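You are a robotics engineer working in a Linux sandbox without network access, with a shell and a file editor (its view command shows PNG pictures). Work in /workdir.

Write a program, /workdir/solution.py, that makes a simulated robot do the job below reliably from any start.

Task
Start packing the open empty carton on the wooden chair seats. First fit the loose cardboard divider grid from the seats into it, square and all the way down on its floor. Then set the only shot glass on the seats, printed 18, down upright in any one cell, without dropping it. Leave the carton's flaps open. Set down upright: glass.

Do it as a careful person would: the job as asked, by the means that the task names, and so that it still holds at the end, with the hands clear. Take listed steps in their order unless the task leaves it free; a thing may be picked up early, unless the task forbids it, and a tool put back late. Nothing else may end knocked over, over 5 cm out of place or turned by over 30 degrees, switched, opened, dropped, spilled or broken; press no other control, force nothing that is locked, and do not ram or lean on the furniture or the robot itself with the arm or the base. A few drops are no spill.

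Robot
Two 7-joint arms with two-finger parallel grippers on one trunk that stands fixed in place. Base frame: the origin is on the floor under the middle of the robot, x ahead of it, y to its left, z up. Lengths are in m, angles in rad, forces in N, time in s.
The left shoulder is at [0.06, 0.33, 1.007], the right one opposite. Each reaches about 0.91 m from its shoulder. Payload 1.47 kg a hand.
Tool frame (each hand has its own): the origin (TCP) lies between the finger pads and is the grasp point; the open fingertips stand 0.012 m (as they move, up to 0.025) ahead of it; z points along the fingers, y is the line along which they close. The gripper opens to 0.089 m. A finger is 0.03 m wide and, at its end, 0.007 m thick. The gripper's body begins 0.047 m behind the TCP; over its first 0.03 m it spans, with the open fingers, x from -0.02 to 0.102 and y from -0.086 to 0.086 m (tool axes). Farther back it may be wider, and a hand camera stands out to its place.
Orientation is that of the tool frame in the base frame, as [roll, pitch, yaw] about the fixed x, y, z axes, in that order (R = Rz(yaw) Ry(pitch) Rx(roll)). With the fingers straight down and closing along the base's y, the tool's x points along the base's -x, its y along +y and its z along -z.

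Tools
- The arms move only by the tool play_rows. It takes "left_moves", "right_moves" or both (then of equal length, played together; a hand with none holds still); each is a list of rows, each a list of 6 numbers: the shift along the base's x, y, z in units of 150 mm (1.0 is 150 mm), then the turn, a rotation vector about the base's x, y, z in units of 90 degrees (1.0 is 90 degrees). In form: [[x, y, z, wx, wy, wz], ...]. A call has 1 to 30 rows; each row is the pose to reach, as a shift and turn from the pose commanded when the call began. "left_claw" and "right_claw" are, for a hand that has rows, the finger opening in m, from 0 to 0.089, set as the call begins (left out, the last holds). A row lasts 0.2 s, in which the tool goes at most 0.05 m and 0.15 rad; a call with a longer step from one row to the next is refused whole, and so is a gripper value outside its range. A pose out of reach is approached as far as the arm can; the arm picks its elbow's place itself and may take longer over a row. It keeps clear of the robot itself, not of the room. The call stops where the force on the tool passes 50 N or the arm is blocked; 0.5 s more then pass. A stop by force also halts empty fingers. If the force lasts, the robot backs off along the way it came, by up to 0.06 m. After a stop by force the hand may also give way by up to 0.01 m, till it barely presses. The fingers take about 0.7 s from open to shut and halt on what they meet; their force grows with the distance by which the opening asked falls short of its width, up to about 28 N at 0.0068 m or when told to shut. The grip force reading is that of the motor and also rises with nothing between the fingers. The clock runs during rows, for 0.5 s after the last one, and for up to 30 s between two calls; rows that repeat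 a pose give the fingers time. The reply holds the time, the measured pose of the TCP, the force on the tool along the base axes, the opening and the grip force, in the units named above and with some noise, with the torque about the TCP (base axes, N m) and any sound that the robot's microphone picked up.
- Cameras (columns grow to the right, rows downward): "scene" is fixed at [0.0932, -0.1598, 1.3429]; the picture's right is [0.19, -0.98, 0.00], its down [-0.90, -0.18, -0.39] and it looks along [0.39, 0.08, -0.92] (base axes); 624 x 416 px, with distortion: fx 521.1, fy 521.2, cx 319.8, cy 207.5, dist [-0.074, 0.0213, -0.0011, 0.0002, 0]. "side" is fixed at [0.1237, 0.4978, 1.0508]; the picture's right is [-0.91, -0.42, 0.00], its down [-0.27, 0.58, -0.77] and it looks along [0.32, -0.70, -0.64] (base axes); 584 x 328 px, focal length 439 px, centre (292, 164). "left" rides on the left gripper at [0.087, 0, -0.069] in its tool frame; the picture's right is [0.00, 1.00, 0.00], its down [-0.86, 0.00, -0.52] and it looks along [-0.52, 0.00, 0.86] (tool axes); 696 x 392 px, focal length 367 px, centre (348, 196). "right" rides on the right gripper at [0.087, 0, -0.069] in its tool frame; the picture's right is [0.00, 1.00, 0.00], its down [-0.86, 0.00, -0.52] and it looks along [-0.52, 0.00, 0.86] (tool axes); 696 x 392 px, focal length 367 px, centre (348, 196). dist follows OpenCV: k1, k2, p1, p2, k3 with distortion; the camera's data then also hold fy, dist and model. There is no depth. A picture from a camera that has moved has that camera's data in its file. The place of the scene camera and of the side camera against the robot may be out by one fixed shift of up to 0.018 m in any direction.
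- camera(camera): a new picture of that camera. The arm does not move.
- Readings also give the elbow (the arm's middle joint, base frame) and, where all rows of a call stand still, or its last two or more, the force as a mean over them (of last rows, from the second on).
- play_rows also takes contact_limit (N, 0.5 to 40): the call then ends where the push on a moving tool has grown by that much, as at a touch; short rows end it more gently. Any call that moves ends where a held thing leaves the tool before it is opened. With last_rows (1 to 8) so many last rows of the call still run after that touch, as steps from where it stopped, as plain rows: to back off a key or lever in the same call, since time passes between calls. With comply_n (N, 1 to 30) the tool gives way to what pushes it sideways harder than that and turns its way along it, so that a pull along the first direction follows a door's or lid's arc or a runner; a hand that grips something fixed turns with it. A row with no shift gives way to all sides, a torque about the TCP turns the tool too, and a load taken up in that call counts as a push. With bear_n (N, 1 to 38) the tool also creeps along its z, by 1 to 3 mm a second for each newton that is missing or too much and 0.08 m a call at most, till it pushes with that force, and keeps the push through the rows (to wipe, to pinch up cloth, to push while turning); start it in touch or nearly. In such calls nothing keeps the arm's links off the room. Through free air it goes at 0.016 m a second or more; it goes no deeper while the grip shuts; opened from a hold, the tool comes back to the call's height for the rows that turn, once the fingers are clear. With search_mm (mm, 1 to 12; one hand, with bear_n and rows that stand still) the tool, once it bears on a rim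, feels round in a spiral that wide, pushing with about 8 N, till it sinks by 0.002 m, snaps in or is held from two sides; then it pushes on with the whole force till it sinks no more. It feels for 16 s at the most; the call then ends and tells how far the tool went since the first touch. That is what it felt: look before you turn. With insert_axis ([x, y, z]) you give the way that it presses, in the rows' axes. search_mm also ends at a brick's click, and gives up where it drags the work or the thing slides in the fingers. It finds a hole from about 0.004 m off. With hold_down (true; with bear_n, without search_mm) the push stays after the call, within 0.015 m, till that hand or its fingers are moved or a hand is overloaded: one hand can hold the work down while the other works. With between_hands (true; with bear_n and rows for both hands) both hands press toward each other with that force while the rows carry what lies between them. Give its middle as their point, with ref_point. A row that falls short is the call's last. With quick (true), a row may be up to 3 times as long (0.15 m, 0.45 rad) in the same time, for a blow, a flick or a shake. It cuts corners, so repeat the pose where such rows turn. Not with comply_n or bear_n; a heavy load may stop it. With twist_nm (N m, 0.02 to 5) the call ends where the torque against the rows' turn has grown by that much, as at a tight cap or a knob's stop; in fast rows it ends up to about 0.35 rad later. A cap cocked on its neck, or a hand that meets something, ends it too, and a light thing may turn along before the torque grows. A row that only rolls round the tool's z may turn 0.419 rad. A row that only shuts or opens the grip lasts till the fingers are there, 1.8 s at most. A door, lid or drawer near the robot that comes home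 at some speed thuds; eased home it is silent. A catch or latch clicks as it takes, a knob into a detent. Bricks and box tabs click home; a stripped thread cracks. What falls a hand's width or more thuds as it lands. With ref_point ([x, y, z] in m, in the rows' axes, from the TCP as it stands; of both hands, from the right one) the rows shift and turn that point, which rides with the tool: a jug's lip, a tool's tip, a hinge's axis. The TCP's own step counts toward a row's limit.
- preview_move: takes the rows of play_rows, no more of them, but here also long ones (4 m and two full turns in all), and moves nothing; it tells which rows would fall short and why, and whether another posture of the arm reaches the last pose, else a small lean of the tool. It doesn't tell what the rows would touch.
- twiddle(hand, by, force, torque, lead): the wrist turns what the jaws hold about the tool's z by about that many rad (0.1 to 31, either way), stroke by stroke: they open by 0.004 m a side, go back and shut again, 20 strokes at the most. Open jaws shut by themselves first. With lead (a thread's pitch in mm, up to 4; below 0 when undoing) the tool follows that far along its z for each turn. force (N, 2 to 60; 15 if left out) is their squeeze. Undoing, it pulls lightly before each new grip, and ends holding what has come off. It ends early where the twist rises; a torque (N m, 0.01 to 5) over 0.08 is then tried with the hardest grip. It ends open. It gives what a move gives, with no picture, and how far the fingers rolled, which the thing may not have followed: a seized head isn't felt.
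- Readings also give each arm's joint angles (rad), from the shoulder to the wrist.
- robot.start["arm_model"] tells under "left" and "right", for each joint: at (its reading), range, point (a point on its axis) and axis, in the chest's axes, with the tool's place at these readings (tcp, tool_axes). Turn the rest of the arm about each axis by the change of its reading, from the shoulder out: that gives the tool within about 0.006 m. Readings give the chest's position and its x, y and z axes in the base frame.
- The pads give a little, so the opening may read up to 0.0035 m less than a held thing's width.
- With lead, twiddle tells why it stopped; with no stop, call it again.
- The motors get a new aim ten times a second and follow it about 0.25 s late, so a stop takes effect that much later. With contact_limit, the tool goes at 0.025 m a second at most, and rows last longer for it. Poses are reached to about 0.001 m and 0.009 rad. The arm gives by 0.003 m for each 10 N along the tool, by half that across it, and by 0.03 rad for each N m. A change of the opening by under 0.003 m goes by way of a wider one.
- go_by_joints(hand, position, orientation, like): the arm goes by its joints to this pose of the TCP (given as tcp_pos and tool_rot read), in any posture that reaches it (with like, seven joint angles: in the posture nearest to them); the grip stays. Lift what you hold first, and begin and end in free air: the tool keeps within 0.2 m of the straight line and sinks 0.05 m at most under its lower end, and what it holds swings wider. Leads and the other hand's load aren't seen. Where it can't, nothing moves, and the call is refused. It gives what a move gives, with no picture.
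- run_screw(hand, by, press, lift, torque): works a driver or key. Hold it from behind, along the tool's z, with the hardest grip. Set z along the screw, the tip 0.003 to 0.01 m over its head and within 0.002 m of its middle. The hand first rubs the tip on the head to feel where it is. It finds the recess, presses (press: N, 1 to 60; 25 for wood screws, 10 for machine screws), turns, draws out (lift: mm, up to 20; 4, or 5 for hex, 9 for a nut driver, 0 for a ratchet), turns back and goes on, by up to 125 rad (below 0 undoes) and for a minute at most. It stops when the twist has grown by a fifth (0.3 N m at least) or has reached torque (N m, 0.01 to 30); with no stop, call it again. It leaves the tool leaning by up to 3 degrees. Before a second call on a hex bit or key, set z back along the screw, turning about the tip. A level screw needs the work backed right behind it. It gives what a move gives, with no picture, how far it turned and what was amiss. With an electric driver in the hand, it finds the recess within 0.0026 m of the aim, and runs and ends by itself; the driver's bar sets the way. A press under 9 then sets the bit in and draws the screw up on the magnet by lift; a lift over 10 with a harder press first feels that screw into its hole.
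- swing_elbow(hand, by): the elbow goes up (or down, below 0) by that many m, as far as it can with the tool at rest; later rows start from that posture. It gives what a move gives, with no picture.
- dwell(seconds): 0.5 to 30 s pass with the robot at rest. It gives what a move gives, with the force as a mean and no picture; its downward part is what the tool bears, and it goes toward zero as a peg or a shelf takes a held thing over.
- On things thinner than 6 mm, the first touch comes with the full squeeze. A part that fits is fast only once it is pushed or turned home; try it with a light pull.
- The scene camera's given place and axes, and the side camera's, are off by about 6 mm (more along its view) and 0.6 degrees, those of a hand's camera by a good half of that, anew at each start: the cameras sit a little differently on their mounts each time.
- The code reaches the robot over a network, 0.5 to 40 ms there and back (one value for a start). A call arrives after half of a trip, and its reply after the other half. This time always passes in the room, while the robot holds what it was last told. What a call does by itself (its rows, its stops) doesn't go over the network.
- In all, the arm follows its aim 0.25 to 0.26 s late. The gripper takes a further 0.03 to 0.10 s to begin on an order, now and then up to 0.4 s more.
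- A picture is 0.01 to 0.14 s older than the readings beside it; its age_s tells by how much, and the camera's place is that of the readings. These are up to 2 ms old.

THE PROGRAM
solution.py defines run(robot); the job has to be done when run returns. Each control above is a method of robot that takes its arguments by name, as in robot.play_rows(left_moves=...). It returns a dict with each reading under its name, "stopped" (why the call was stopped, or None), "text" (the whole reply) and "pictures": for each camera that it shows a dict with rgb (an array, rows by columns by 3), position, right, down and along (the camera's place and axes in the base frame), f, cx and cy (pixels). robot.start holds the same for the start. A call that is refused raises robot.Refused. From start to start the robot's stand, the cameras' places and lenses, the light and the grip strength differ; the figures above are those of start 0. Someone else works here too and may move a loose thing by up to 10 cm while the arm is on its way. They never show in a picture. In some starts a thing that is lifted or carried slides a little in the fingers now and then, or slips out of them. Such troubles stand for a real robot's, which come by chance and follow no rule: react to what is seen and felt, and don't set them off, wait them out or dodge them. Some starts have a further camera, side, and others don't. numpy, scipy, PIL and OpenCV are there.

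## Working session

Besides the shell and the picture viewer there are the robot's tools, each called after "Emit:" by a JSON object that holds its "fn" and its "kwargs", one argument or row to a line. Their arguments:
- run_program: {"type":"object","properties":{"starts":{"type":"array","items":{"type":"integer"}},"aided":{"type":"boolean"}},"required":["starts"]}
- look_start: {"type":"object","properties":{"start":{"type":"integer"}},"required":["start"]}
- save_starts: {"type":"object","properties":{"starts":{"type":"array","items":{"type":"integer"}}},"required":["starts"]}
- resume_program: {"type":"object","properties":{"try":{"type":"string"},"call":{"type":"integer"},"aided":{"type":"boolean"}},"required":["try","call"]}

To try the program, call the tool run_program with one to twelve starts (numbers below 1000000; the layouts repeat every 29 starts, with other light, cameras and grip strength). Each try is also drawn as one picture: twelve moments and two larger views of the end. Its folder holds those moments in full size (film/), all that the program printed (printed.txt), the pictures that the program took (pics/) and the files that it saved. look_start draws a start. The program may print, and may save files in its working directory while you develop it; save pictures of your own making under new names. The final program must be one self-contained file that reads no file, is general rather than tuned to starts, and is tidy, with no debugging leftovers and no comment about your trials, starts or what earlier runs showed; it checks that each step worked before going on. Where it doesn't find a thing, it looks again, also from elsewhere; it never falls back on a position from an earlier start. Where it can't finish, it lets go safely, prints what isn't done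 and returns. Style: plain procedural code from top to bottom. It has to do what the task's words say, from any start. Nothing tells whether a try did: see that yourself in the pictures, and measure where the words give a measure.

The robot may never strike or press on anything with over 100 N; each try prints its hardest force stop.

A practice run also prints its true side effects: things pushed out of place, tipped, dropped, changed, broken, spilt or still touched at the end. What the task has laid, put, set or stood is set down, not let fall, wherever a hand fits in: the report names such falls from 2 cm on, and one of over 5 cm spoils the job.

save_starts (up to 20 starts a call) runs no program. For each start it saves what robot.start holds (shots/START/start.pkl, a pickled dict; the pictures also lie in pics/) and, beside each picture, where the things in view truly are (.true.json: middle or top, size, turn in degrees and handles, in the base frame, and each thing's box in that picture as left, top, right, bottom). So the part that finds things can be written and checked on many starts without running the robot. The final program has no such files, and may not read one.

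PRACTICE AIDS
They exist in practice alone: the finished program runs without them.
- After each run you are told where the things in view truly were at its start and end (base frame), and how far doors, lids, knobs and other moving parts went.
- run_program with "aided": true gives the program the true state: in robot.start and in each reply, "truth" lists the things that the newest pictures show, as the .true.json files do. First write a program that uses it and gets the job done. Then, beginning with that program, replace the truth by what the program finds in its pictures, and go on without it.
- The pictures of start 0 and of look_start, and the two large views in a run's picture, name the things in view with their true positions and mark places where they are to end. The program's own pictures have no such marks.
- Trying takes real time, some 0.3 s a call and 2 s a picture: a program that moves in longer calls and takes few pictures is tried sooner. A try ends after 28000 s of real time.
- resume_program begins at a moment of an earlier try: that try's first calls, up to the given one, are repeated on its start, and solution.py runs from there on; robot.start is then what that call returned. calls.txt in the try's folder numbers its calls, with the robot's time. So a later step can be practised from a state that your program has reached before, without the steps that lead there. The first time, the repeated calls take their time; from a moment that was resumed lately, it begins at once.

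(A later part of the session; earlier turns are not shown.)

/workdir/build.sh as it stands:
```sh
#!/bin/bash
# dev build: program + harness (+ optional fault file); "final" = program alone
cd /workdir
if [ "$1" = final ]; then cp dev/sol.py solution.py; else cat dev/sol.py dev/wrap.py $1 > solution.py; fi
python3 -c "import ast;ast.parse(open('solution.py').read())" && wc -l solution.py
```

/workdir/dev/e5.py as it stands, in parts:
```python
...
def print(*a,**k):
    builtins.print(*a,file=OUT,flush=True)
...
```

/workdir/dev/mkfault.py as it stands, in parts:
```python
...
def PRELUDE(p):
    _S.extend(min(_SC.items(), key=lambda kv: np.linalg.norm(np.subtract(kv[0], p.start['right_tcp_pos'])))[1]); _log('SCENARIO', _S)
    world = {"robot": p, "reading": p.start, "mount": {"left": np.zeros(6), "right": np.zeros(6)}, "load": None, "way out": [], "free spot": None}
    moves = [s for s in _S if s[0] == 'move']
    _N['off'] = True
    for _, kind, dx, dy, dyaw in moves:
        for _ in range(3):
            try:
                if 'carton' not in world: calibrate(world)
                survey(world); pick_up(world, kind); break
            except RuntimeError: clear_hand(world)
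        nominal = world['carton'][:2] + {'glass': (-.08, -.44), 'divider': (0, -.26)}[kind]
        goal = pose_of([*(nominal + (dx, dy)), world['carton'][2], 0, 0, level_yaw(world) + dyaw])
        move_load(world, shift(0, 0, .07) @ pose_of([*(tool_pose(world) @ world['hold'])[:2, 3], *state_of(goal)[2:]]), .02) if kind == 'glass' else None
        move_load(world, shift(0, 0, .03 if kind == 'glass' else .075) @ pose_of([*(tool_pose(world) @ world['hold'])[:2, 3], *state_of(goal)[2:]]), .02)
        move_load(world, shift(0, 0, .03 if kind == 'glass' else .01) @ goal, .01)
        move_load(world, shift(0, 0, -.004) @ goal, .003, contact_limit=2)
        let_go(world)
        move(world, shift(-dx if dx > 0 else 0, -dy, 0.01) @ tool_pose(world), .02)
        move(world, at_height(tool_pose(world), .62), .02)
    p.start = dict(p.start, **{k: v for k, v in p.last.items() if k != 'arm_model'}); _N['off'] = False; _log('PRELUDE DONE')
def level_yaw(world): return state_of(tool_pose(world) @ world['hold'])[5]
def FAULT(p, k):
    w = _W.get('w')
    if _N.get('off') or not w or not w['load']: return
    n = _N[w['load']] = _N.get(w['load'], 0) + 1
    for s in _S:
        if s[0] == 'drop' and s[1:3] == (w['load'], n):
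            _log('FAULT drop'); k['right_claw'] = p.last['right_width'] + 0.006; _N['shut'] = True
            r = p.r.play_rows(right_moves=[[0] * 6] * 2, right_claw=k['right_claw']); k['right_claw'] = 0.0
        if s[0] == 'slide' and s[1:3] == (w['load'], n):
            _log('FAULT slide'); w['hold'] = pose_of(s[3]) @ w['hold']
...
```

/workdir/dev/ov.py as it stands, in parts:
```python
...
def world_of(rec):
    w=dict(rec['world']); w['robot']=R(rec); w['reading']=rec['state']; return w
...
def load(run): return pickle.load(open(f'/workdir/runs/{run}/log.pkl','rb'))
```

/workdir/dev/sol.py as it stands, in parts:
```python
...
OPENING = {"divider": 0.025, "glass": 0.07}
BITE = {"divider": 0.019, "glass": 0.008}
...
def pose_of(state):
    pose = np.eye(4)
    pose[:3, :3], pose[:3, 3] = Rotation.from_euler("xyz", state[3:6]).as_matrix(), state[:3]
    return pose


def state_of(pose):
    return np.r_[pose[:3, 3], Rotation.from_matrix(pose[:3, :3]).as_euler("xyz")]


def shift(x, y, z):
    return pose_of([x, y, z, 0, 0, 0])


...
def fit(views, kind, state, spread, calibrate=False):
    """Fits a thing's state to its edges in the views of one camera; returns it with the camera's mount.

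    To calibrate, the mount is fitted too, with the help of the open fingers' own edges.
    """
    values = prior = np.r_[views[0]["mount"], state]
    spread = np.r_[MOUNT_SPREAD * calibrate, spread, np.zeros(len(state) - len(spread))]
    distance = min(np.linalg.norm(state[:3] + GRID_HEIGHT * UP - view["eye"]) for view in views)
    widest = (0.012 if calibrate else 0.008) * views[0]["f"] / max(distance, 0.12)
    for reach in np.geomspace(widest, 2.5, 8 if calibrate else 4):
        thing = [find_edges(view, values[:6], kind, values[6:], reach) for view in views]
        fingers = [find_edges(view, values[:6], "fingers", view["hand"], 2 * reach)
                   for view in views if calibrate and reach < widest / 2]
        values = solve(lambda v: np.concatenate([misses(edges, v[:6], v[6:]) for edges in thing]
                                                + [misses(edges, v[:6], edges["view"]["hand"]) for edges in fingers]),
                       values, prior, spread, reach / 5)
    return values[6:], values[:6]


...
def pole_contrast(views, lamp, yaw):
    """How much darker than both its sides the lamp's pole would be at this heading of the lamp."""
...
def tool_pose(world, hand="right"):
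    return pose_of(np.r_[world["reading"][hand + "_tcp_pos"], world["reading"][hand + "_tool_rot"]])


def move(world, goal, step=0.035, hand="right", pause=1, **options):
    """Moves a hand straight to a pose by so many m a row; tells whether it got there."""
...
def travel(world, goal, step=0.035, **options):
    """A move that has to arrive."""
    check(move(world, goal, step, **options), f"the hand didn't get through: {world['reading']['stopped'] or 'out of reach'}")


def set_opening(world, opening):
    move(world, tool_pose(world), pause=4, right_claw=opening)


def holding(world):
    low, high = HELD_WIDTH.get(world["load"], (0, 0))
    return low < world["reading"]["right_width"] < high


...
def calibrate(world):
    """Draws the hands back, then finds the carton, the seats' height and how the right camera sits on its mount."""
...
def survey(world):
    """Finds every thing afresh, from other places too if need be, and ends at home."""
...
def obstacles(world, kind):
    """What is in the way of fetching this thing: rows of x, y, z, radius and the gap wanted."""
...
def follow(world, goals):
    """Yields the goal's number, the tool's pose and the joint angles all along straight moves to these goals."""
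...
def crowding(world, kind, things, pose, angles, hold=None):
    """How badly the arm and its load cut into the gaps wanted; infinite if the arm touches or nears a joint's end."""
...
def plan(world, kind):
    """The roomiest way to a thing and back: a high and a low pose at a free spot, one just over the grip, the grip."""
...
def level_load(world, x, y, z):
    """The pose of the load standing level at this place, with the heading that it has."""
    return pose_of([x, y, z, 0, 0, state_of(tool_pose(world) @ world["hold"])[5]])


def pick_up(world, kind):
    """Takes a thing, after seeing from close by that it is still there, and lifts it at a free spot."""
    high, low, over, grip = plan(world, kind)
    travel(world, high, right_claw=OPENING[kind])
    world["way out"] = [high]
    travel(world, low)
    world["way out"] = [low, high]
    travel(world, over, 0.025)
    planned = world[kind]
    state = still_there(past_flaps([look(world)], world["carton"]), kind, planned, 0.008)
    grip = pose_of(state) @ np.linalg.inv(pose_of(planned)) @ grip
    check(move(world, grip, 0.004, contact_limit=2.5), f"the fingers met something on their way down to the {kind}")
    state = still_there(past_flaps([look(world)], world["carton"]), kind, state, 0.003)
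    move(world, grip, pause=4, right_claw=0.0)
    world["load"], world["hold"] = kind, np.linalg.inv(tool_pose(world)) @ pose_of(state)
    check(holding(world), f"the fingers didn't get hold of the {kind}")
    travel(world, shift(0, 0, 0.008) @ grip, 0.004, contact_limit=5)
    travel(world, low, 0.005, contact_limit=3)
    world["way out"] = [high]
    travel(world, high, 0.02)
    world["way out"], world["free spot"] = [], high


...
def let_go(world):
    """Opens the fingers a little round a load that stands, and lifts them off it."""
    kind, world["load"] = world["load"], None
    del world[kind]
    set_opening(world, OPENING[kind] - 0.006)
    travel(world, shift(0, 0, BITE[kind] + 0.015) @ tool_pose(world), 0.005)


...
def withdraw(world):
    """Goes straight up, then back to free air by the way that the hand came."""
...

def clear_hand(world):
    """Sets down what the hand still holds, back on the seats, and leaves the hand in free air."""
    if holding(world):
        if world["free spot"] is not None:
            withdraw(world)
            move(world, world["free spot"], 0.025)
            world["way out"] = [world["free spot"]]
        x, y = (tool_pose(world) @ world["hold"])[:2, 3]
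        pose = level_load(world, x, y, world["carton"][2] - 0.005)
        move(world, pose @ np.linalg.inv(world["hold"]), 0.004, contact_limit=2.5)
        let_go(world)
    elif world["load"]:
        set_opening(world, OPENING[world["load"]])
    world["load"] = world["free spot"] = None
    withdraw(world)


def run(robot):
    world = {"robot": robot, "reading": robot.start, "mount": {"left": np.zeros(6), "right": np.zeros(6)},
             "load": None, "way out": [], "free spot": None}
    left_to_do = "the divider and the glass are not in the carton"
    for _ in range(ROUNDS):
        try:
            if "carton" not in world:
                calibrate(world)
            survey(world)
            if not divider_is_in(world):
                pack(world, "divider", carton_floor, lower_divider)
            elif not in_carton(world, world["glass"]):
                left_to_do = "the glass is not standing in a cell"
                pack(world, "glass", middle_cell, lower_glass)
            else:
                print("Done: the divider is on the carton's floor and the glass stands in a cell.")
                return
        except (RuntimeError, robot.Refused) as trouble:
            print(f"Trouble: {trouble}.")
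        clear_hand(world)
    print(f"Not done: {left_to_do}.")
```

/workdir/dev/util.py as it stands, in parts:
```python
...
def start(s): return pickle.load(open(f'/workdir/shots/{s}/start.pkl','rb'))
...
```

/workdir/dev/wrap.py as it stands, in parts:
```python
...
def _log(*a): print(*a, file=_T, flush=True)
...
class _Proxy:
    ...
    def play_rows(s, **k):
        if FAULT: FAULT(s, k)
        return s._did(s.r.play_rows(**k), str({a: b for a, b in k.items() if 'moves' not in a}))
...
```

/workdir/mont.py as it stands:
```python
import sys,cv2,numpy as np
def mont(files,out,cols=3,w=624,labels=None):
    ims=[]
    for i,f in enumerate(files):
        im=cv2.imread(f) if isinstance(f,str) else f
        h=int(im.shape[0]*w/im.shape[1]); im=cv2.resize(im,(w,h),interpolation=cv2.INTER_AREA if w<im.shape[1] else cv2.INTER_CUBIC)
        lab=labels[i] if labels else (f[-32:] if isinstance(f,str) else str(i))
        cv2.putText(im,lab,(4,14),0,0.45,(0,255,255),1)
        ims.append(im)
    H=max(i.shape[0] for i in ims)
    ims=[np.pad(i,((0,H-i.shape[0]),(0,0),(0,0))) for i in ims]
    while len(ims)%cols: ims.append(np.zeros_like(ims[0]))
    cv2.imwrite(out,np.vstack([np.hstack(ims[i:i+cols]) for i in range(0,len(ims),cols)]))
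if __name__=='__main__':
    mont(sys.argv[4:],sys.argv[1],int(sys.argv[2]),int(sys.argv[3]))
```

```bash
cd /workdir && python3 - <<'E'
s=open('dev/sol.py').read()
def sub(a,b):
    global s
    assert a in s, a
    s=s.replace(a,b)
def between(a,b,new):
    global s
    i=s.index(a); s=s[:i]+new+s[s.index(b,i):]
sub('widest = (0.012 if calibrate else 0.008)','widest = (0.012 if calibrate or kind == "lamp" else 0.008)')
sub('''    travel(world, shift(0, 0, BITE[kind] + 0.015) @ tool_pose(world), 0.005)''','''    move(world, shift(0, 0, BITE[kind] + 0.015) @ tool_pose(world), 0.005)''')
sub('''    world["way out"], world["free spot"] = [], high''','''    world["way out"], world["way back"] = [], [high, low, shift(0, 0, 0.008) @ grip]''')
between('def clear_hand(','def run(','''def clear_hand(world):
    """Sets down what the hand still holds where it was taken from, and leaves the hand in free air."""
    if holding(world):
        if world["way back"]:
            withdraw(world)
            for pose in world["way back"]:
                if not move(world, pose, 0.01, contact_limit=2.5):
                    break
            world["way out"] = world["way back"][1::-1]
        x, y = (tool_pose(world) @ world["hold"])[:2, 3]
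        pose = level_load(world, x, y, world["carton"][2] - 0.005)
        move(world, pose @ np.linalg.inv(world["hold"]), 0.004, contact_limit=2.5)
        let_go(world)
    elif world["load"]:
        set_opening(world, OPENING[world["load"]])
    world["load"], world["way back"] = None, []
    withdraw(world)


''')
sub('"free spot": None}','"way back": []}')
open('dev/sol.py','w').write(s)
E
sed -i 's/"free spot": None/"way back": []/' dev/mkfault.py
cd dev; cat > p2.py <<'E'
from ov import *
import time
np.set_printoptions(precision=2,suppress=True,linewidth=200)
kind=sys.argv[1]
for run in sys.argv[2:]:
  L=load(run); n=int(run.split('start')[1]); st=pickle.load(open(f'/workdir/shots/{n}/start.pkl','rb'))
  pu=[i for i,r in enumerate(L) if r['tag']=='pick_up']; i=pu[0] if kind=='divider' else pu[2]
  w=world_of(L[i]); w['reading']=L[i-1]['state']; w['robot'].start=st; w['lamp']=np.r_[w['lamp'][:5],0]
  s0=w[kind].copy(); print(run,s0[:2])
  if kind=='glass': D=[(dx,dy) for dy in(.09,.04,0,-.05,-.08) for dx in(-.05,0,.05,.09)]
  else: D=[(dx,dy) for dy in(.005,-.03,-.055) for dx in(-.06,-.03,.03,.06,.09)]
  out=[]
  for dx,dy in D:
    if np.hypot(dx,dy)>.105: continue
    w[kind]=s0+[dx,dy,0,0,0,0]
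    try: high,low,over,grip=plan(w,kind)
    except RuntimeError: out.append(f'({dx},{dy}) NONE'); continue
    things=obstacles(w,kind); hold=np.linalg.inv(grip)@pose_of(w[kind]); worst=np.zeros(2)
    for leg,pose,q in follow(w,[high,low,over,shift(0,0,.008)@grip,low,high]):
        c=crowding(w,kind,things,pose,q); worst=np.maximum(worst,[c,crowding(w,kind,things,pose,q,hold)-c if leg>3 else 0])
    g=state_of(grip); out.append(f'({dx},{dy}) off{((g-w[kind])[:2]*1e3).round().astype(int)} lean{g[4]:.2f} yaw{np.degrees(g[5])-180:.0f} as{((high-grip)[:2,3]*1e3).round().astype(int)} cut{np.sqrt(worst)}')
  print('\n'.join(' | '.join(out[k:k+2]) for k in range(0,len(out),2)))
E
python3 p2.py glass 011_start6 011_start7 > /tmp/o1 & python3 p2.py divider 011_start6 011_start7 > /tmp/o2; wait; cat /tmp/o1 /tmp/o2
```

```text
011_start6 [ 0.37 -0.37]
(-0.05,0.09) off[0 0] lean0.00 yaw-90 as[0 0] cut[0. 0.] | (0,0.09) off[0 0] lean0.00 yaw-90 as[0 0] cut[0. 0.]
(0.05,0.09) off[0 0] lean0.00 yaw-90 as[0 0] cut[0. 0.] | (-0.05,0.04) off[0 0] lean0.00 yaw-90 as[0 0] cut[0. 0.]
(0,0.04) off[0 0] lean0.00 yaw-90 as[0 0] cut[0. 0.] | (0.05,0.04) off[0 3] lean0.12 yaw-90 as[0 0] cut[0.07 0.  ]
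(0.09,0.04) off[0 3] lean0.12 yaw-90 as[-30  40] cut[0.18 0.  ] | (-0.05,0) off[0 0] lean0.00 yaw-90 as[0 0] cut[0. 0.]
(0,0) off[0 3] lean0.12 yaw-90 as[0 0] cut[0. 0.] | (0.05,0) off[-2  3] lean0.12 yaw-60 as[0 0] cut[0.18 0.  ]
(0.09,0) off[0 6] lean0.24 yaw-90 as[-30  40] cut[0.05 0.  ] | (-0.05,-0.05) off[0 3] lean0.12 yaw-90 as[0 0] cut[0.06 0.  ]
(0,-0.05) off[0 0] lean0.00 yaw-120 as[0 0] cut[0.16 0.  ] | (0.05,-0.05) off[0 6] lean0.24 yaw-90 as[-30   0] cut[0.24 0.  ]
(0.09,-0.05) off[-3  5] lean0.24 yaw-60 as[-30  40] cut[0.59 0.  ] | (-0.05,-0.08) off[0 6] lean0.24 yaw-90 as[0 0] cut[0. 0.]
(0,-0.08) off[0 6] lean0.24 yaw-90 as[0 0] cut[0.19 0.  ] | (0.05,-0.08) off[0 6] lean0.24 yaw-90 as[-30  40] cut[0.61 0.  ]
011_start7 [ 0.42 -0.42]
(-0.05,0.09) off[0 0] lean0.00 yaw-90 as[0 0] cut[0. 0.] | (0,0.09) off[0 0] lean0.00 yaw-90 as[0 0] cut[0. 0.]
(0.05,0.09) off[0 0] lean0.00 yaw-90 as[0 0] cut[0. 0.] | (-0.05,0.04) off[0 0] lean0.00 yaw-90 as[0 0] cut[0. 0.]
(0,0.04) off[0 0] lean0.00 yaw-90 as[0 0] cut[0. 0.] | (0.05,0.04) off[0 0] lean0.00 yaw-90 as[-30   0] cut[0. 0.]
(0.09,0.04) off[0 0] lean0.00 yaw-90 as[-60   0] cut[0. 0.] | (-0.05,0) off[0 0] lean0.00 yaw-90 as[0 0] cut[0. 0.]
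(0,0) off[0 0] lean0.00 yaw-90 as[0 0] cut[0. 0.] | (0.05,0) off[0 0] lean0.00 yaw-90 as[-30   0] cut[0. 0.]
(0.09,0) off[0 0] lean0.00 yaw-90 as[-60   0] cut[0.08 0.  ] | (-0.05,-0.05) off[0 0] lean0.00 yaw-120 as[0 0] cut[0. 0.]
(0,-0.05) off[0 0] lean0.00 yaw-120 as[0 0] cut[0. 0.] | (0.05,-0.05) off[0 0] lean0.00 yaw-120 as[-30   0] cut[0.04 0.  ]
(0.09,-0.05) off[-2  2] lean0.12 yaw-60 as[-60   0] cut[0.02 0.  ] | (-0.05,-0.08) off[0 5] lean0.24 yaw-90 as[0 0] cut[0. 0.]
(0,-0.08) off[0 5] lean0.24 yaw-90 as[0 0] cut[0. 0.] | (0.05,-0.08) off[0 5] lean0.24 yaw-90 as[-30   0] cut[0. 0.]
011_start6 [ 0.45 -0.19]
(-0.06,0.005) off[0 0] lean0.00 yaw-90 as[  0 -30] cut[0. 0.] | (-0.03,0.005) off[0 0] lean0.00 yaw-90 as[  0 -30] cut[0. 0.]
(0.03,0.005) off[0 0] lean0.00 yaw-90 as[-30 -30] cut[0. 0.] | (0.06,0.005) off[0 0] lean0.00 yaw-90 as[-60 -30] cut[0.16 0.  ]
(0.09,0.005) off[-55   0] lean0.00 yaw-90 as[-30 -30] cut[0. 0.] | (-0.06,-0.03) off[0 0] lean0.00 yaw-90 as[0 0] cut[0. 0.]
(-0.03,-0.03) off[0 0] lean0.00 yaw-90 as[0 0] cut[0. 0.] | (0.03,-0.03) off[0 0] lean0.00 yaw-90 as[-30   0] cut[0. 0.]
(0.06,-0.03) off[-55   0] lean0.00 yaw-90 as[0 0] cut[0. 0.] | (0.09,-0.03) off[-55   0] lean0.00 yaw-90 as[-30   0] cut[0. 0.]
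(-0.06,-0.055) off[0 0] lean0.00 yaw-90 as[0 0] cut[0. 0.] | (-0.03,-0.055) off[0 0] lean0.00 yaw-90 as[0 0] cut[0.   0.15]
(0.03,-0.055) off[0 0] lean0.00 yaw-90 as[-30   0] cut[0.05 0.  ] | (0.06,-0.055) off[-55   0] lean0.00 yaw-90 as[0 0] cut[0.18 0.04]
011_start7 [ 0.5  -0.24]
(-0.06,0.005) off[0 0] lean-0.00 yaw-90 as[  0 -30] cut[0. 0.] | (-0.03,0.005) off[0 0] lean-0.00 yaw-90 as[  0 -30] cut[0. 0.]
(0.03,0.005) off[0 0] lean-0.00 yaw-90 as[-30 -30] cut[0. 0.] | (0.06,0.005) off[0 0] lean-0.00 yaw-90 as[-60 -30] cut[0.19 0.  ]
(0.09,0.005) off[-55   0] lean-0.00 yaw-90 as[-30 -30] cut[0. 0.] | (-0.06,-0.03) off[0 0] lean-0.00 yaw-90 as[0 0] cut[0. 0.]
(-0.03,-0.03) off[0 0] lean-0.00 yaw-90 as[0 0] cut[0. 0.] | (0.03,-0.03) off[0 0] lean-0.00 yaw-90 as[-30   0] cut[0. 0.]
(0.06,-0.03) off[-55   0] lean-0.00 yaw-90 as[0 0] cut[0. 0.] | (0.09,-0.03) off[-55   0] lean-0.00 yaw-90 as[-30   0] cut[0. 0.]
(-0.06,-0.055) off[0 0] lean-0.00 yaw-90 as[0 0] cut[0. 0.] | (-0.03,-0.055) off[0 0] lean-0.00 yaw-90 as[-30   0] cut[0.   0.12]
(0.03,-0.055) off[0 0] lean-0.00 yaw-90 as[-30   0] cut[0. 0.] | (0.06,-0.055) off[-55   0] lean-0.00 yaw-90 as[0 0] cut[0.01 0.  ]
```

```bash
cd /workdir && python3 - <<'E'
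import json,glob
for i in range(17,40):
    for f in glob.glob(f'shots/{i}/pics/*scene*.true.json'):
        d=json.load(open(f)); d=d if isinstance(d,list) else d.get('things',d)
        print(i,[t['centre'][:2] for t in d if t['name']=='carton'],end='; ')
s=open('dev/mkfault.py').read()
a=s.index("    for _, kind, dx, dy, dyaw in moves:"); b=s.index("    p.start = dict(")
s=s[:a]+'''    for _, kind, dx, dy, dyaw in moves:
        for _ in range(3):
            try:
                if 'carton' not in world: calibrate(world)
                survey(world)
                nominal = world['carton'][:2] + {'glass': (-.08, -.44), 'divider': (0, -.26)}[kind]
                target = np.r_[nominal + (dx, dy), world['carton'][2], 0, 0, dyaw]
                high, low, over, grip = plan(dict(world, **{kind: target}), kind); _W['w'] = world
                rel = np.linalg.inv(pose_of(target)) @ grip; old = grips
                globals()['grips'] = lambda k, st: [(0, pose_of(st) @ rel)]
                try: pick_up(world, kind)
                finally: globals()['grips'] = old
                break
            except RuntimeError: clear_hand(world)
        world['way back'] = [high, low, shift(0, 0, .008) @ grip]; clear_hand(world)
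'''+s[b:]
s=s.replace("        if s[0] == 'slide'","""        if s[0] == 'dropat' and s[1:3] == (w['load'], n):
            _log('FAULT dropat'); rows = np.array(k['right_moves']); m = int(len(rows) * s[3])
            p.r.play_rows(right_moves=rows[:m].tolist()); p.r.play_rows(right_moves=[[0] * 6] * 2, right_claw=p.last['right_width'] + 0.006)
            k['right_moves'] = [[0] * 6] * 3; k['right_claw'] = 0.0
        if s[0] == 'slide'""")
open('dev/mkfault.py','w').write(s)
E
```

```text
17 [[0.5, 0.07]]; 18 [[0.45, 0.07]]; 19 [[0.5, 0.02]]; 20 [[0.5, 0.07]]; 21 [[0.5, 0.07]]; 22 [[0.5, 0.07]]; 23 [[0.5, 0.07]]; 24 [[0.5, 0.07]]; 25 [[0.5, 0.07]]; 26 [[0.5, 0.07]]; 27 [[0.5, 0.07]]; 28 [[0.5, 0.07]]; 29 [[0.45, 0.07]]; 30 [[0.5, 0.02]]; 31 [[0.5, 0.07]]; 32 [[0.45, 0.07]]; 33 [[0.5, 0.02]]; 34 [[0.5, 0.07]]; 35 [[0.45, 0.07]]; 36 [[0.5, 0.02]]; 37 [[0.5, 0.07]]; 38 [[0.45, 0.07]]; 39 []; 
```

```bash
cd /workdir && python3 dev/mkfault.py "{29:[('move','glass',.085,-.048,0)],32:[('move','glass',.05,-.08,0)],35:[('move','divider',.085,-.036,0)],30:[('dropat','divider',4,.45)],33:[('dropat','divider',4,.85)],23:[('slide','glass',3,[.004,0,-.003,0,.08,0]),('slide','divider',4,[.005,0,.003,0,.1,0])]}" && ./build.sh dev/fault.py
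```

```text
951 solution.py
```

Emit:
{"fn": "run_program", "kwargs": {
  "starts": [29,32,35,30,33,23],
  "aided": true
}}

```text
start 29: the program ran to its end; ended at 288 s after 160 calls; force stops 0; side effects: none; picture: runs/013_start29/film.png
truly, at the start (base frame, m): divider middle [0.45, -0.19, 0.41], turned 180.0 degrees; carton A top [0.45, 0.07, 0.385], turned 180.0 degrees; glass middle [0.37, -0.37, 0.413], turned 180.0 degrees; carton a far dust flap middle [0.568, 0.07, 0.468], turned to 112.0 degrees (shut 0.0, open 125.0); ring light head middle [0.552, -0.385, 0.813], turned to 0.0 degrees (shut -55.0, open 8.0); carton a narrow flap middle [0.45, 0.184, 0.463], turned to 160.0 degrees (shut 0.0, open 170.0); left wooden chair middle [0.578, 0.134, 0.495], turned 178.0 degrees; carton a wide flap middle [0.45, -0.061, 0.469], turned to 160.4 degrees (shut 0.0, open 170.0); carton middle [0.45, 0.07, 0.416], turned 180.0 degrees; carton a near dust flap middle [0.332, 0.07, 0.468], turned to 112.0 degrees (shut 0.0, open 125.0); smallest bag pack middle [0.633, 0.275, 0.438]; short bag pack middle [0.62, 0.27, 0.422], turned -94.0 degrees; ring light middle [0.578, -0.358, 0.556], turned 180.0 degrees; medium bag pack middle [0.61, 0.267, 0.406], turned -88.0 degrees; right wooden chair middle [0.56, -0.289, 0.495], turned 178.0 degrees; long bag pack middle [0.606, 0.265, 0.39], turned -92.0 degrees
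truly, at the end (base frame, m): divider middle [0.452, 0.075, 0.413], turned 179.0 degrees; carton A top [0.453, 0.074, 0.385], turned 180.0 degrees; glass middle [0.425, 0.077, 0.416], turned -180.0 degrees; ring light head middle [0.552, -0.385, 0.813], turned to 0.1 degrees (shut -55.0, open 8.0); carton a wide flap middle [0.452, -0.056, 0.469], turned to 160.5 degrees (shut 0.0, open 170.0); glass middle [0.545, 0.6, 0.781], turned -85.0 degrees; carton a near dust flap middle [0.335, 0.075, 0.468], turned to 112.0 degrees (shut 0.0, open 125.0); ring light middle [0.578, -0.358, 0.556], turned 180.0 degrees; right wooden chair middle [0.56, -0.289, 0.495], turned 178.0 degrees; ring light power button middle [0.534, -0.372, 0.406], slid to -0.0 (shut 0.0, open 0.002); glass middle [0.615, 0.6, 0.781], turned -73.0 degrees; carton middle [0.453, 0.074, 0.416], turned 180.0 degrees; carton a narrow flap middle [0.454, 0.189, 0.463], turned to 160.0 degrees (shut 0.0, open 170.0); carton a far dust flap middle [0.571, 0.074, 0.468], turned to 112.0 degrees (shut 0.0, open 125.0)
truly, parts that move: carton a far dust flap turns from 0 (shut) to 125 (open) degrees: 112 at the start, 112 to 112 on the way, 112 at the end; ring light head turns from -55 (shut) to 8 (open) degrees: 0 at the start, 0 to 0.1 on the way, 0.1 at the end; carton a narrow flap turns from 0 (shut) to 170 (open) degrees: 160 at the start, 160 to 160 on the way, 160 at the end; carton a wide flap turns from 0 (shut) to 170 (open) degrees: 160.4 at the start, 160.4 to 160.5 on the way, 160.5 at the end; carton a near dust flap turns from 0 (shut) to 125 (open) degrees: 112 at the start, 112 to 112 on the way, 112 at the end; ring light power button slides from 0 (shut) to 2 (open) mm: -0 at the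 start, -0 to -0 on the way, -0 at the end; second cabinet door turns from 0 (shut) to 92 (open) degrees: 89.8 at the start, 89.8 to 89.8 on the way, 89.8 at the end; bottom cabinet door turns from 0 (shut) to 92 (open) degrees: -0 at the start, -0 to -0 on the way, -0 at the end
Trouble: the divider is no longer where it was.
Done: the divider is on the carton's floor and the glass stands in a cell.

start 32: the program ran to its end; ended at 328 s after 176 calls; force stops 0; side effects: none; picture: runs/013_start32/film.png
truly, at the start (base frame, m): divider middle [0.45, -0.19, 0.41], turned 180.0 degrees; carton A top [0.45, 0.07, 0.385], turned 180.0 degrees; glass middle [0.37, -0.37, 0.413], turned 180.0 degrees; ring light head middle [0.552, -0.385, 0.813], turned to 0.0 degrees (shut -55.0, open 8.0); carton a far dust flap middle [0.568, 0.07, 0.468], turned to 112.0 degrees (shut 0.0, open 125.0); left wooden chair middle [0.578, 0.134, 0.495], turned 178.0 degrees; carton a narrow flap middle [0.45, 0.184, 0.463], turned to 160.0 degrees (shut 0.0, open 170.0); carton a wide flap middle [0.45, -0.061, 0.469], turned to 160.4 degrees (shut 0.0, open 170.0); smallest bag pack middle [0.633, 0.275, 0.438]; ring light middle [0.578, -0.358, 0.556], turned 180.0 degrees; carton middle [0.45, 0.07, 0.416], turned 180.0 degrees; small flat carton middle [0.442, -0.671, 0.719], turned 179.0 degrees; short bag pack middle [0.62, 0.27, 0.422], turned -94.0 degrees; small flat carton middle [0.441, -0.672, 0.71], turned 178.0 degrees; small flat carton middle [0.443, -0.673, 0.724], turned 178.0 degrees; small flat carton middle [0.444, -0.673, 0.729], turned 179.0 degrees
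truly, at the end (base frame, m): divider middle [0.454, 0.074, 0.413], turned 180.0 degrees; carton A top [0.455, 0.075, 0.385], turned 180.0 degrees; glass middle [0.425, 0.074, 0.416], turned 174.0 degrees; ring light head middle [0.552, -0.385, 0.813], turned to 0.1 degrees (shut -55.0, open 8.0); carton a wide flap middle [0.455, -0.056, 0.469], turned to 160.5 degrees (shut 0.0, open 170.0); glass middle [0.545, 0.6, 0.781], turned -85.0 degrees; carton a near dust flap middle [0.336, 0.075, 0.468], turned to 112.0 degrees (shut 0.0, open 125.0); ring light middle [0.578, -0.358, 0.556], turned 180.0 degrees; right wooden chair middle [0.56, -0.289, 0.495], turned 178.0 degrees; ring light power button middle [0.534, -0.372, 0.406], slid to -0.0 (shut 0.0, open 0.002); glass middle [0.615, 0.6, 0.781], turned -73.0 degrees; carton middle [0.455, 0.075, 0.416], turned 180.0 degrees; carton a narrow flap middle [0.455, 0.189, 0.463], turned to 160.0 degrees (shut 0.0, open 170.0); carton a far dust flap middle [0.573, 0.075, 0.468], turned to 112.0 degrees (shut 0.0, open 125.0)
truly, parts that move: ring light head turns from -55 (shut) to 8 (open) degrees: 0 at the start, 0 to 0.1 on the way, 0.1 at the end; carton a far dust flap turns from 0 (shut) to 125 (open) degrees: 112 at the start, 112 to 112 on the way, 112 at the end; carton a narrow flap turns from 0 (shut) to 170 (open) degrees: 160 at the start, 160 to 160 on the way, 160 at the end; carton a wide flap turns from 0 (shut) to 170 (open) degrees: 160.4 at the start, 160.4 to 160.5 on the way, 160.5 at the end; ring light power button slides from 0 (shut) to 2 (open) mm: -0 at the start, -0 to -0 on the way, -0 at the end; second cabinet door turns from 0 (shut) to 92 (open) degrees: 89.8 at the start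, 89.8 to 89.8 on the way, 89.8 at the end; carton a near dust flap turns from 0 (shut) to 125 (open) degrees: 112 at the start, 112 to 112 on the way, 112 at the end; bottom cabinet door turns from 0 (shut) to 92 (open) degrees: -0 at the start, -0 to -0 on the way, -0 at the end
Done: the divider is on the carton's floor and the glass stands in a cell.

start 35: the program ran to its end; ended at 266 s after 142 calls; force stops 0; side effects: none; picture: runs/013_start35/film.png
truly, at the start (base frame, m): divider middle [0.45, -0.19, 0.41], turned -180.0 degrees; carton A top [0.45, 0.07, 0.385], turned -180.0 degrees; glass middle [0.37, -0.37, 0.413], turned -180.0 degrees; ring light head middle [0.552, -0.385, 0.813], turned to 0.0 degrees (shut -55.0, open 8.0); carton a far dust flap middle [0.568, 0.07, 0.468], turned to 112.0 degrees (shut 0.0, open 125.0); left wooden chair middle [0.578, 0.134, 0.495], turned 178.0 degrees; carton a narrow flap middle [0.45, 0.184, 0.463], turned to 160.0 degrees (shut 0.0, open 170.0); carton a wide flap middle [0.45, -0.061, 0.469], turned to 160.4 degrees (shut 0.0, open 170.0); smallest bag pack middle [0.633, 0.275, 0.438]; short bag pack middle [0.62, 0.27, 0.422], turned -94.0 degrees; carton middle [0.45, 0.07, 0.416], turned -180.0 degrees; ring light middle [0.578, -0.358, 0.556], turned 180.0 degrees; medium bag pack middle [0.61, 0.267, 0.406], turned -88.0 degrees; carton a near dust flap middle [0.332, 0.07, 0.468], turned to 112.0 degrees (shut 0.0, open 125.0); long bag pack middle [0.606, 0.265, 0.39], turned -92.0 degrees; ring light power button middle [0.534, -0.372, 0.406], slid to -0.0 (shut 0.0, open 0.002)
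truly, at the end (base frame, m): divider middle [0.455, 0.076, 0.413], turned 180.0 degrees; carton A top [0.454, 0.075, 0.385], turned 180.0 degrees; glass middle [0.426, 0.075, 0.416], turned -180.0 degrees; ring light head middle [0.552, -0.385, 0.813], turned to 0.1 degrees (shut -55.0, open 8.0); carton a wide flap middle [0.454, -0.055, 0.469], turned to 160.5 degrees (shut 0.0, open 170.0); glass middle [0.545, 0.6, 0.781], turned -85.0 degrees; carton a near dust flap middle [0.336, 0.075, 0.468], turned to 112.0 degrees (shut 0.0, open 125.0); ring light middle [0.578, -0.358, 0.556], turned 180.0 degrees; right wooden chair middle [0.56, -0.289, 0.495], turned 178.0 degrees; ring light power button middle [0.534, -0.372, 0.406], slid to -0.0 (shut 0.0, open 0.002); glass middle [0.615, 0.6, 0.781], turned -73.0 degrees; carton middle [0.454, 0.075, 0.416], turned 180.0 degrees; glass middle [0.685, 0.595, 0.781], turned -87.0 degrees; carton a narrow flap middle [0.454, 0.19, 0.463], turned to 160.1 degrees (shut 0.0, open 170.0); carton a far dust flap middle [0.573, 0.075, 0.468], turned to 112.0 degrees (shut 0.0, open 125.0)
truly, parts that move: ring light head turns from -55 (shut) to 8 (open) degrees: 0 at the start, 0 to 0.1 on the way, 0.1 at the end; carton a far dust flap turns from 0 (shut) to 125 (open) degrees: 112 at the start, 112 to 112 on the way, 112 at the end; carton a narrow flap turns from 0 (shut) to 170 (open) degrees: 160 at the start, 160 to 160.1 on the way, 160.1 at the end; carton a wide flap turns from 0 (shut) to 170 (open) degrees: 160.4 at the start, 160.4 to 160.5 on the way, 160.5 at the end; carton a near dust flap turns from 0 (shut) to 125 (open) degrees: 112 at the start, 112 to 112 on the way, 112 at the end; ring light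 power button slides from 0 (shut) to 2 (open) mm: -0 at the start, -0 to -0 on the way, -0 at the end; second cabinet door turns from 0 (shut) to 92 (open) degrees: 89.8 at the start, 89.8 to 89.8 on the way, 89.8 at the end; third cabinet door turns from 0 (shut) to 92 (open) degrees: 89.8 at the start, 89.8 to 89.8 on the way, 89.8 at the end
Done: the divider is on the carton's floor and the glass stands in a cell.

start 30: the program ran to its end; ended at 537 s after 216 calls; force stops 0; side effects: none; picture: runs/013_start30/film.png
truly, at the start (base frame, m): divider middle [0.5, -0.24, 0.41], turned 180.0 degrees; carton A top [0.5, 0.02, 0.385], turned 180.0 degrees; glass middle [0.42, -0.42, 0.413], turned 180.0 degrees; carton a far dust flap middle [0.618, 0.02, 0.468], turned to 112.0 degrees (shut 0.0, open 125.0); left wooden chair middle [0.628, 0.084, 0.495], turned 178.0 degrees; carton a wide flap middle [0.5, -0.111, 0.469], turned to 160.4 degrees (shut 0.0, open 170.0); ring light head middle [0.602, -0.435, 0.813], turned to 0.0 degrees (shut -55.0, open 8.0); carton a narrow flap middle [0.5, 0.134, 0.463], turned to 160.0 degrees (shut 0.0, open 170.0); smallest bag pack middle [0.683, 0.225, 0.438]; short bag pack middle [0.67, 0.22, 0.422], turned -94.0 degrees; medium bag pack middle [0.66, 0.217, 0.406], turned -88.0 degrees; carton a near dust flap middle [0.382, 0.02, 0.468], turned to 112.0 degrees (shut 0.0, open 125.0); long bag pack middle [0.656, 0.215, 0.39], turned -92.0 degrees; ring light middle [0.628, -0.409, 0.556], turned 180.0 degrees; carton middle [0.5, 0.02, 0.416], turned 180.0 degrees; ring light power button middle [0.584, -0.422, 0.406], slid to -0.0 (shut 0.0, open 0.002)
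truly, at the end (base frame, m): divider middle [0.5, -0.127, 0.493], turned 179.0 degrees; carton A top [0.5, 0.02, 0.385], turned 180.0 degrees; glass middle [0.42, -0.42, 0.413], turned 180.0 degrees; carton a wide flap middle [0.5, -0.113, 0.461], turned to 170.0 degrees (shut 0.0, open 170.0); carton a near dust flap middle [0.382, 0.02, 0.468], turned to 112.0 degrees (shut 0.0, open 125.0); carton a far dust flap middle [0.618, 0.02, 0.468], turned to 112.0 degrees (shut 0.0, open 125.0); carton middle [0.5, 0.02, 0.416], turned 180.0 degrees; carton a narrow flap middle [0.5, 0.134, 0.463], turned to 160.0 degrees (shut 0.0, open 170.0); left wooden chair middle [0.628, 0.084, 0.495], turned 178.0 degrees; right wooden chair middle [0.61, -0.339, 0.495], turned 178.0 degrees; glass middle [0.595, 0.55, 0.781], turned -85.0 degrees; ring light power button middle [0.584, -0.422, 0.406], slid to -0.0 (shut 0.0, open 0.002); ring light middle [0.628, -0.409, 0.556], turned 180.0 degrees; ring light head middle [0.602, -0.435, 0.813], turned to 0.0 degrees (shut -55.0, open 8.0); medium bag pack middle [0.66, 0.217, 0.406], turned -88.0 degrees; short bag pack middle [0.67, 0.22, 0.422], turned -94.0 degrees
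truly, parts that move: carton a far dust flap turns from 0 (shut) to 125 (open) degrees: 112 at the start, 112 to 112 on the way, 112 at the end; carton a wide flap turns from 0 (shut) to 170 (open) degrees: 160.4 at the start, 160.4 to 170 on the way, 170 at the end; ring light head turns from -55 (shut) to 8 (open) degrees: 0 at the start, 0 to 0 on the way, 0 at the end; carton a narrow flap turns from 0 (shut) to 170 (open) degrees: 160 at the start, 160 to 160 on the way, 160 at the end; carton a near dust flap turns from 0 (shut) to 125 (open) degrees: 112 at the start, 112 to 112 on the way, 112 at the end; ring light power button slides from 0 (shut) to 2 (open) mm: -0 at the start, -0 to -0 on the way, -0 at the end; second cabinet door turns from 0 (shut) to 92 (open) degrees: 89.8 at the start, 89.8 to 89.8 on the way, 89.8 at the end
Trouble: the divider has slipped out of the fingers.
Trouble: the divider wasn't found.
Trouble: the divider wasn't found.
Trouble: the divider is no longer where it was.
Trouble: the divider is no longer where it was.
Trouble: the divider is no longer where it was.
Trouble: the carton wasn't found.
Trouble: the divider is no longer where it was.
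Trouble: the divider is no longer where it was.
Trouble: the divider is no longer where it was.
Not done: the divider and the glass are not in the carton.

start 33: the program ran to its end; ended at 270 s after 134 calls; force stops 0; side effects: carton a was pushed out of place; carton a near was changed; carton a far was changed; carton a wide was changed; picture: runs/013_start33/film.png
truly, at the start (base frame, m): divider middle [0.5, -0.24, 0.41], turned 180.0 degrees; carton A top [0.5, 0.02, 0.385], turned 180.0 degrees; glass middle [0.42, -0.42, 0.413], turned 180.0 degrees; ring light head middle [0.602, -0.435, 0.813], turned to 0.0 degrees (shut -55.0, open 8.0); ring light middle [0.628, -0.409, 0.556], turned 180.0 degrees; ring light power button middle [0.584, -0.422, 0.406], slid to -0.0 (shut 0.0, open 0.002); carton a near dust flap middle [0.382, 0.02, 0.468], turned to 112.0 degrees (shut 0.0, open 125.0); carton a wide flap middle [0.5, -0.111, 0.469], turned to 160.4 degrees (shut 0.0, open 170.0); right wooden chair middle [0.61, -0.339, 0.495], turned 178.0 degrees; carton a narrow flap middle [0.5, 0.134, 0.463], turned to 160.0 degrees (shut 0.0, open 170.0); carton a far dust flap middle [0.618, 0.02, 0.468], turned to 112.0 degrees (shut 0.0, open 125.0); carton middle [0.5, 0.02, 0.416], turned 180.0 degrees; small flat carton middle [0.491, -0.722, 0.71], turned 178.0 degrees; small flat carton middle [0.492, -0.721, 0.719], turned 179.0 degrees; small flat carton middle [0.493, -0.723, 0.715], turned 179.0 degrees; small flat carton middle [0.493, -0.723, 0.724], turned 178.0 degrees
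truly, at the end (base frame, m): divider middle [0.506, -0.039, 0.477], turned -171.0 degrees; carton A top [0.47, 0.105, 0.405], turned 179.0 degrees; glass middle [0.42, -0.42, 0.413], turned 180.0 degrees; carton a narrow flap middle [0.473, 0.2, 0.504], turned to 167.5 degrees (shut 0.0, open 170.0); carton a near dust flap middle [0.348, 0.089, 0.483], turned to 125.0 degrees (shut 0.0, open 125.0); carton middle [0.47, 0.098, 0.435], turned 179.0 degrees; carton a far dust flap middle [0.592, 0.083, 0.483], turned to 125.0 degrees (shut 0.0, open 125.0); short bag pack middle [0.67, 0.22, 0.422], turned -94.0 degrees; smallest bag pack middle [0.683, 0.225, 0.438]; medium bag pack middle [0.66, 0.217, 0.406], turned -88.0 degrees; long bag pack middle [0.656, 0.215, 0.39], turned -92.0 degrees; left wooden chair middle [0.628, 0.084, 0.495], turned 178.0 degrees; carton a wide flap middle [0.467, -0.042, 0.447], turned to 170.0 degrees (shut 0.0, open 170.0); glass middle [0.595, 0.55, 0.781], turned -85.0 degrees
truly, parts that move: ring light head turns from -55 (shut) to 8 (open) degrees: 0 at the start, 0 to 0 on the way, 0 at the end; ring light power button slides from 0 (shut) to 2 (open) mm: -0 at the start, -0 to -0 on the way, -0 at the end; carton a near dust flap turns from 0 (shut) to 125 (open) degrees: 112 at the start, 112 to 125 on the way, 125 at the end; carton a wide flap turns from 0 (shut) to 170 (open) degrees: 160.4 at the start, 160.4 to 170 on the way, 170 at the end; carton a narrow flap turns from 0 (shut) to 170 (open) degrees: 160 at the start, 160 to 167.5 on the way, 167.5 at the end; carton a far dust flap turns from 0 (shut) to 125 (open) degrees: 112 at the start, 112 to 125 on the way, 125 at the end; second cabinet door turns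 from 0 (shut) to 92 (open) degrees: 89.8 at the start, 89.8 to 89.8 on the way, 89.8 at the end
Trouble: the divider is no longer where it was.
Trouble: the divider has slipped out of the fingers.
Trouble: the divider is no longer where it was.
Trouble: the way to the carton is blocked.
Trouble: the hand didn't get through: out of reach.
Trouble: the hand didn't get through: out of reach.
Trouble: the hand didn't get through: out of reach.
Trouble: the hand didn't get through: out of reach.
Trouble: the hand didn't get through: out of reach.
Trouble: the hand didn't get through: out of reach.
Not done: the divider and the glass are not in the carton.

start 23: the program ran to its end; ended at 202 s after 115 calls; force stops 0; side effects: none; picture: runs/013_start23/film.png
truly, at the start (base frame, m): divider middle [0.5, -0.19, 0.41], turned 180.0 degrees; carton A top [0.5, 0.07, 0.385], turned 180.0 degrees; glass middle [0.42, -0.37, 0.413], turned 180.0 degrees; ring light head middle [0.602, -0.385, 0.813], turned to 0.0 degrees (shut -55.0, open 8.0); carton a narrow flap middle [0.5, 0.184, 0.463], turned to 160.0 degrees (shut 0.0, open 170.0); carton a far dust flap middle [0.618, 0.07, 0.468], turned to 112.0 degrees (shut 0.0, open 125.0); carton a near dust flap middle [0.382, 0.07, 0.468], turned to 112.0 degrees (shut 0.0, open 125.0); ring light middle [0.628, -0.359, 0.556], turned 180.0 degrees; carton a wide flap middle [0.5, -0.061, 0.469], turned to 160.4 degrees (shut 0.0, open 170.0); right wooden chair middle [0.61, -0.289, 0.495], turned 178.0 degrees; ring light power button middle [0.584, -0.372, 0.406], slid to -0.0 (shut 0.0, open 0.002); carton middle [0.5, 0.07, 0.416], turned 180.0 degrees; left wooden chair middle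 [0.628, 0.134, 0.495], turned 178.0 degrees; smallest bag pack middle [0.683, 0.275, 0.438]; short bag pack middle [0.67, 0.27, 0.422], turned -94.0 degrees; medium bag pack middle [0.66, 0.267, 0.406], turned -88.0 degrees
truly, at the end (base frame, m): divider middle [0.506, 0.074, 0.413], turned -179.0 degrees; carton A top [0.506, 0.074, 0.385], turned -179.0 degrees; glass middle [0.478, 0.072, 0.416], turned 180.0 degrees; carton a wide flap middle [0.507, -0.056, 0.469], turned to 160.5 degrees (shut 0.0, open 170.0); ring light head middle [0.602, -0.385, 0.813], turned to 0.0 degrees (shut -55.0, open 8.0); carton a near dust flap middle [0.388, 0.073, 0.468], turned to 112.0 degrees (shut 0.0, open 125.0); glass middle [0.595, 0.6, 0.781], turned -85.0 degrees; ring light middle [0.628, -0.359, 0.556], turned 180.0 degrees; ring light power button middle [0.584, -0.372, 0.406], slid to -0.0 (shut 0.0, open 0.002); right wooden chair middle [0.61, -0.289, 0.495], turned 178.0 degrees; carton a narrow flap middle [0.505, 0.189, 0.463], turned to 160.1 degrees (shut 0.0, open 170.0); carton middle [0.506, 0.074, 0.416], turned -179.0 degrees
truly, parts that move: ring light head turns from -55 (shut) to 8 (open) degrees: 0 at the start, 0 to 0 on the way, 0 at the end; carton a narrow flap turns from 0 (shut) to 170 (open) degrees: 160 at the start, 160 to 160.1 on the way, 160.1 at the end; carton a far dust flap turns from 0 (shut) to 125 (open) degrees: 112 at the start, 112 to 112 on the way, 112 at the end; carton a near dust flap turns from 0 (shut) to 125 (open) degrees: 112 at the start, 112 to 112 on the way, 112 at the end; carton a wide flap turns from 0 (shut) to 170 (open) degrees: 160.4 at the start, 160.4 to 160.5 on the way, 160.5 at the end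; ring light power button slides from 0 (shut) to 2 (open) mm: -0 at the start, -0 to -0 on the way, -0 at the end; second cabinet door turns from 0 (shut) to 92 (open) degrees: 89.8 at the start, 89.8 to 89.8 on the way, 89.8 at the end; bottom cabinet door turns from 0 (shut) to 92 (open) degrees: -0 at the start, -0 to -0 on the way, -0 at the end
Trouble: the divider is no longer where it was.
Done: the divider is on the carton's floor and the glass stands in a cell.
```

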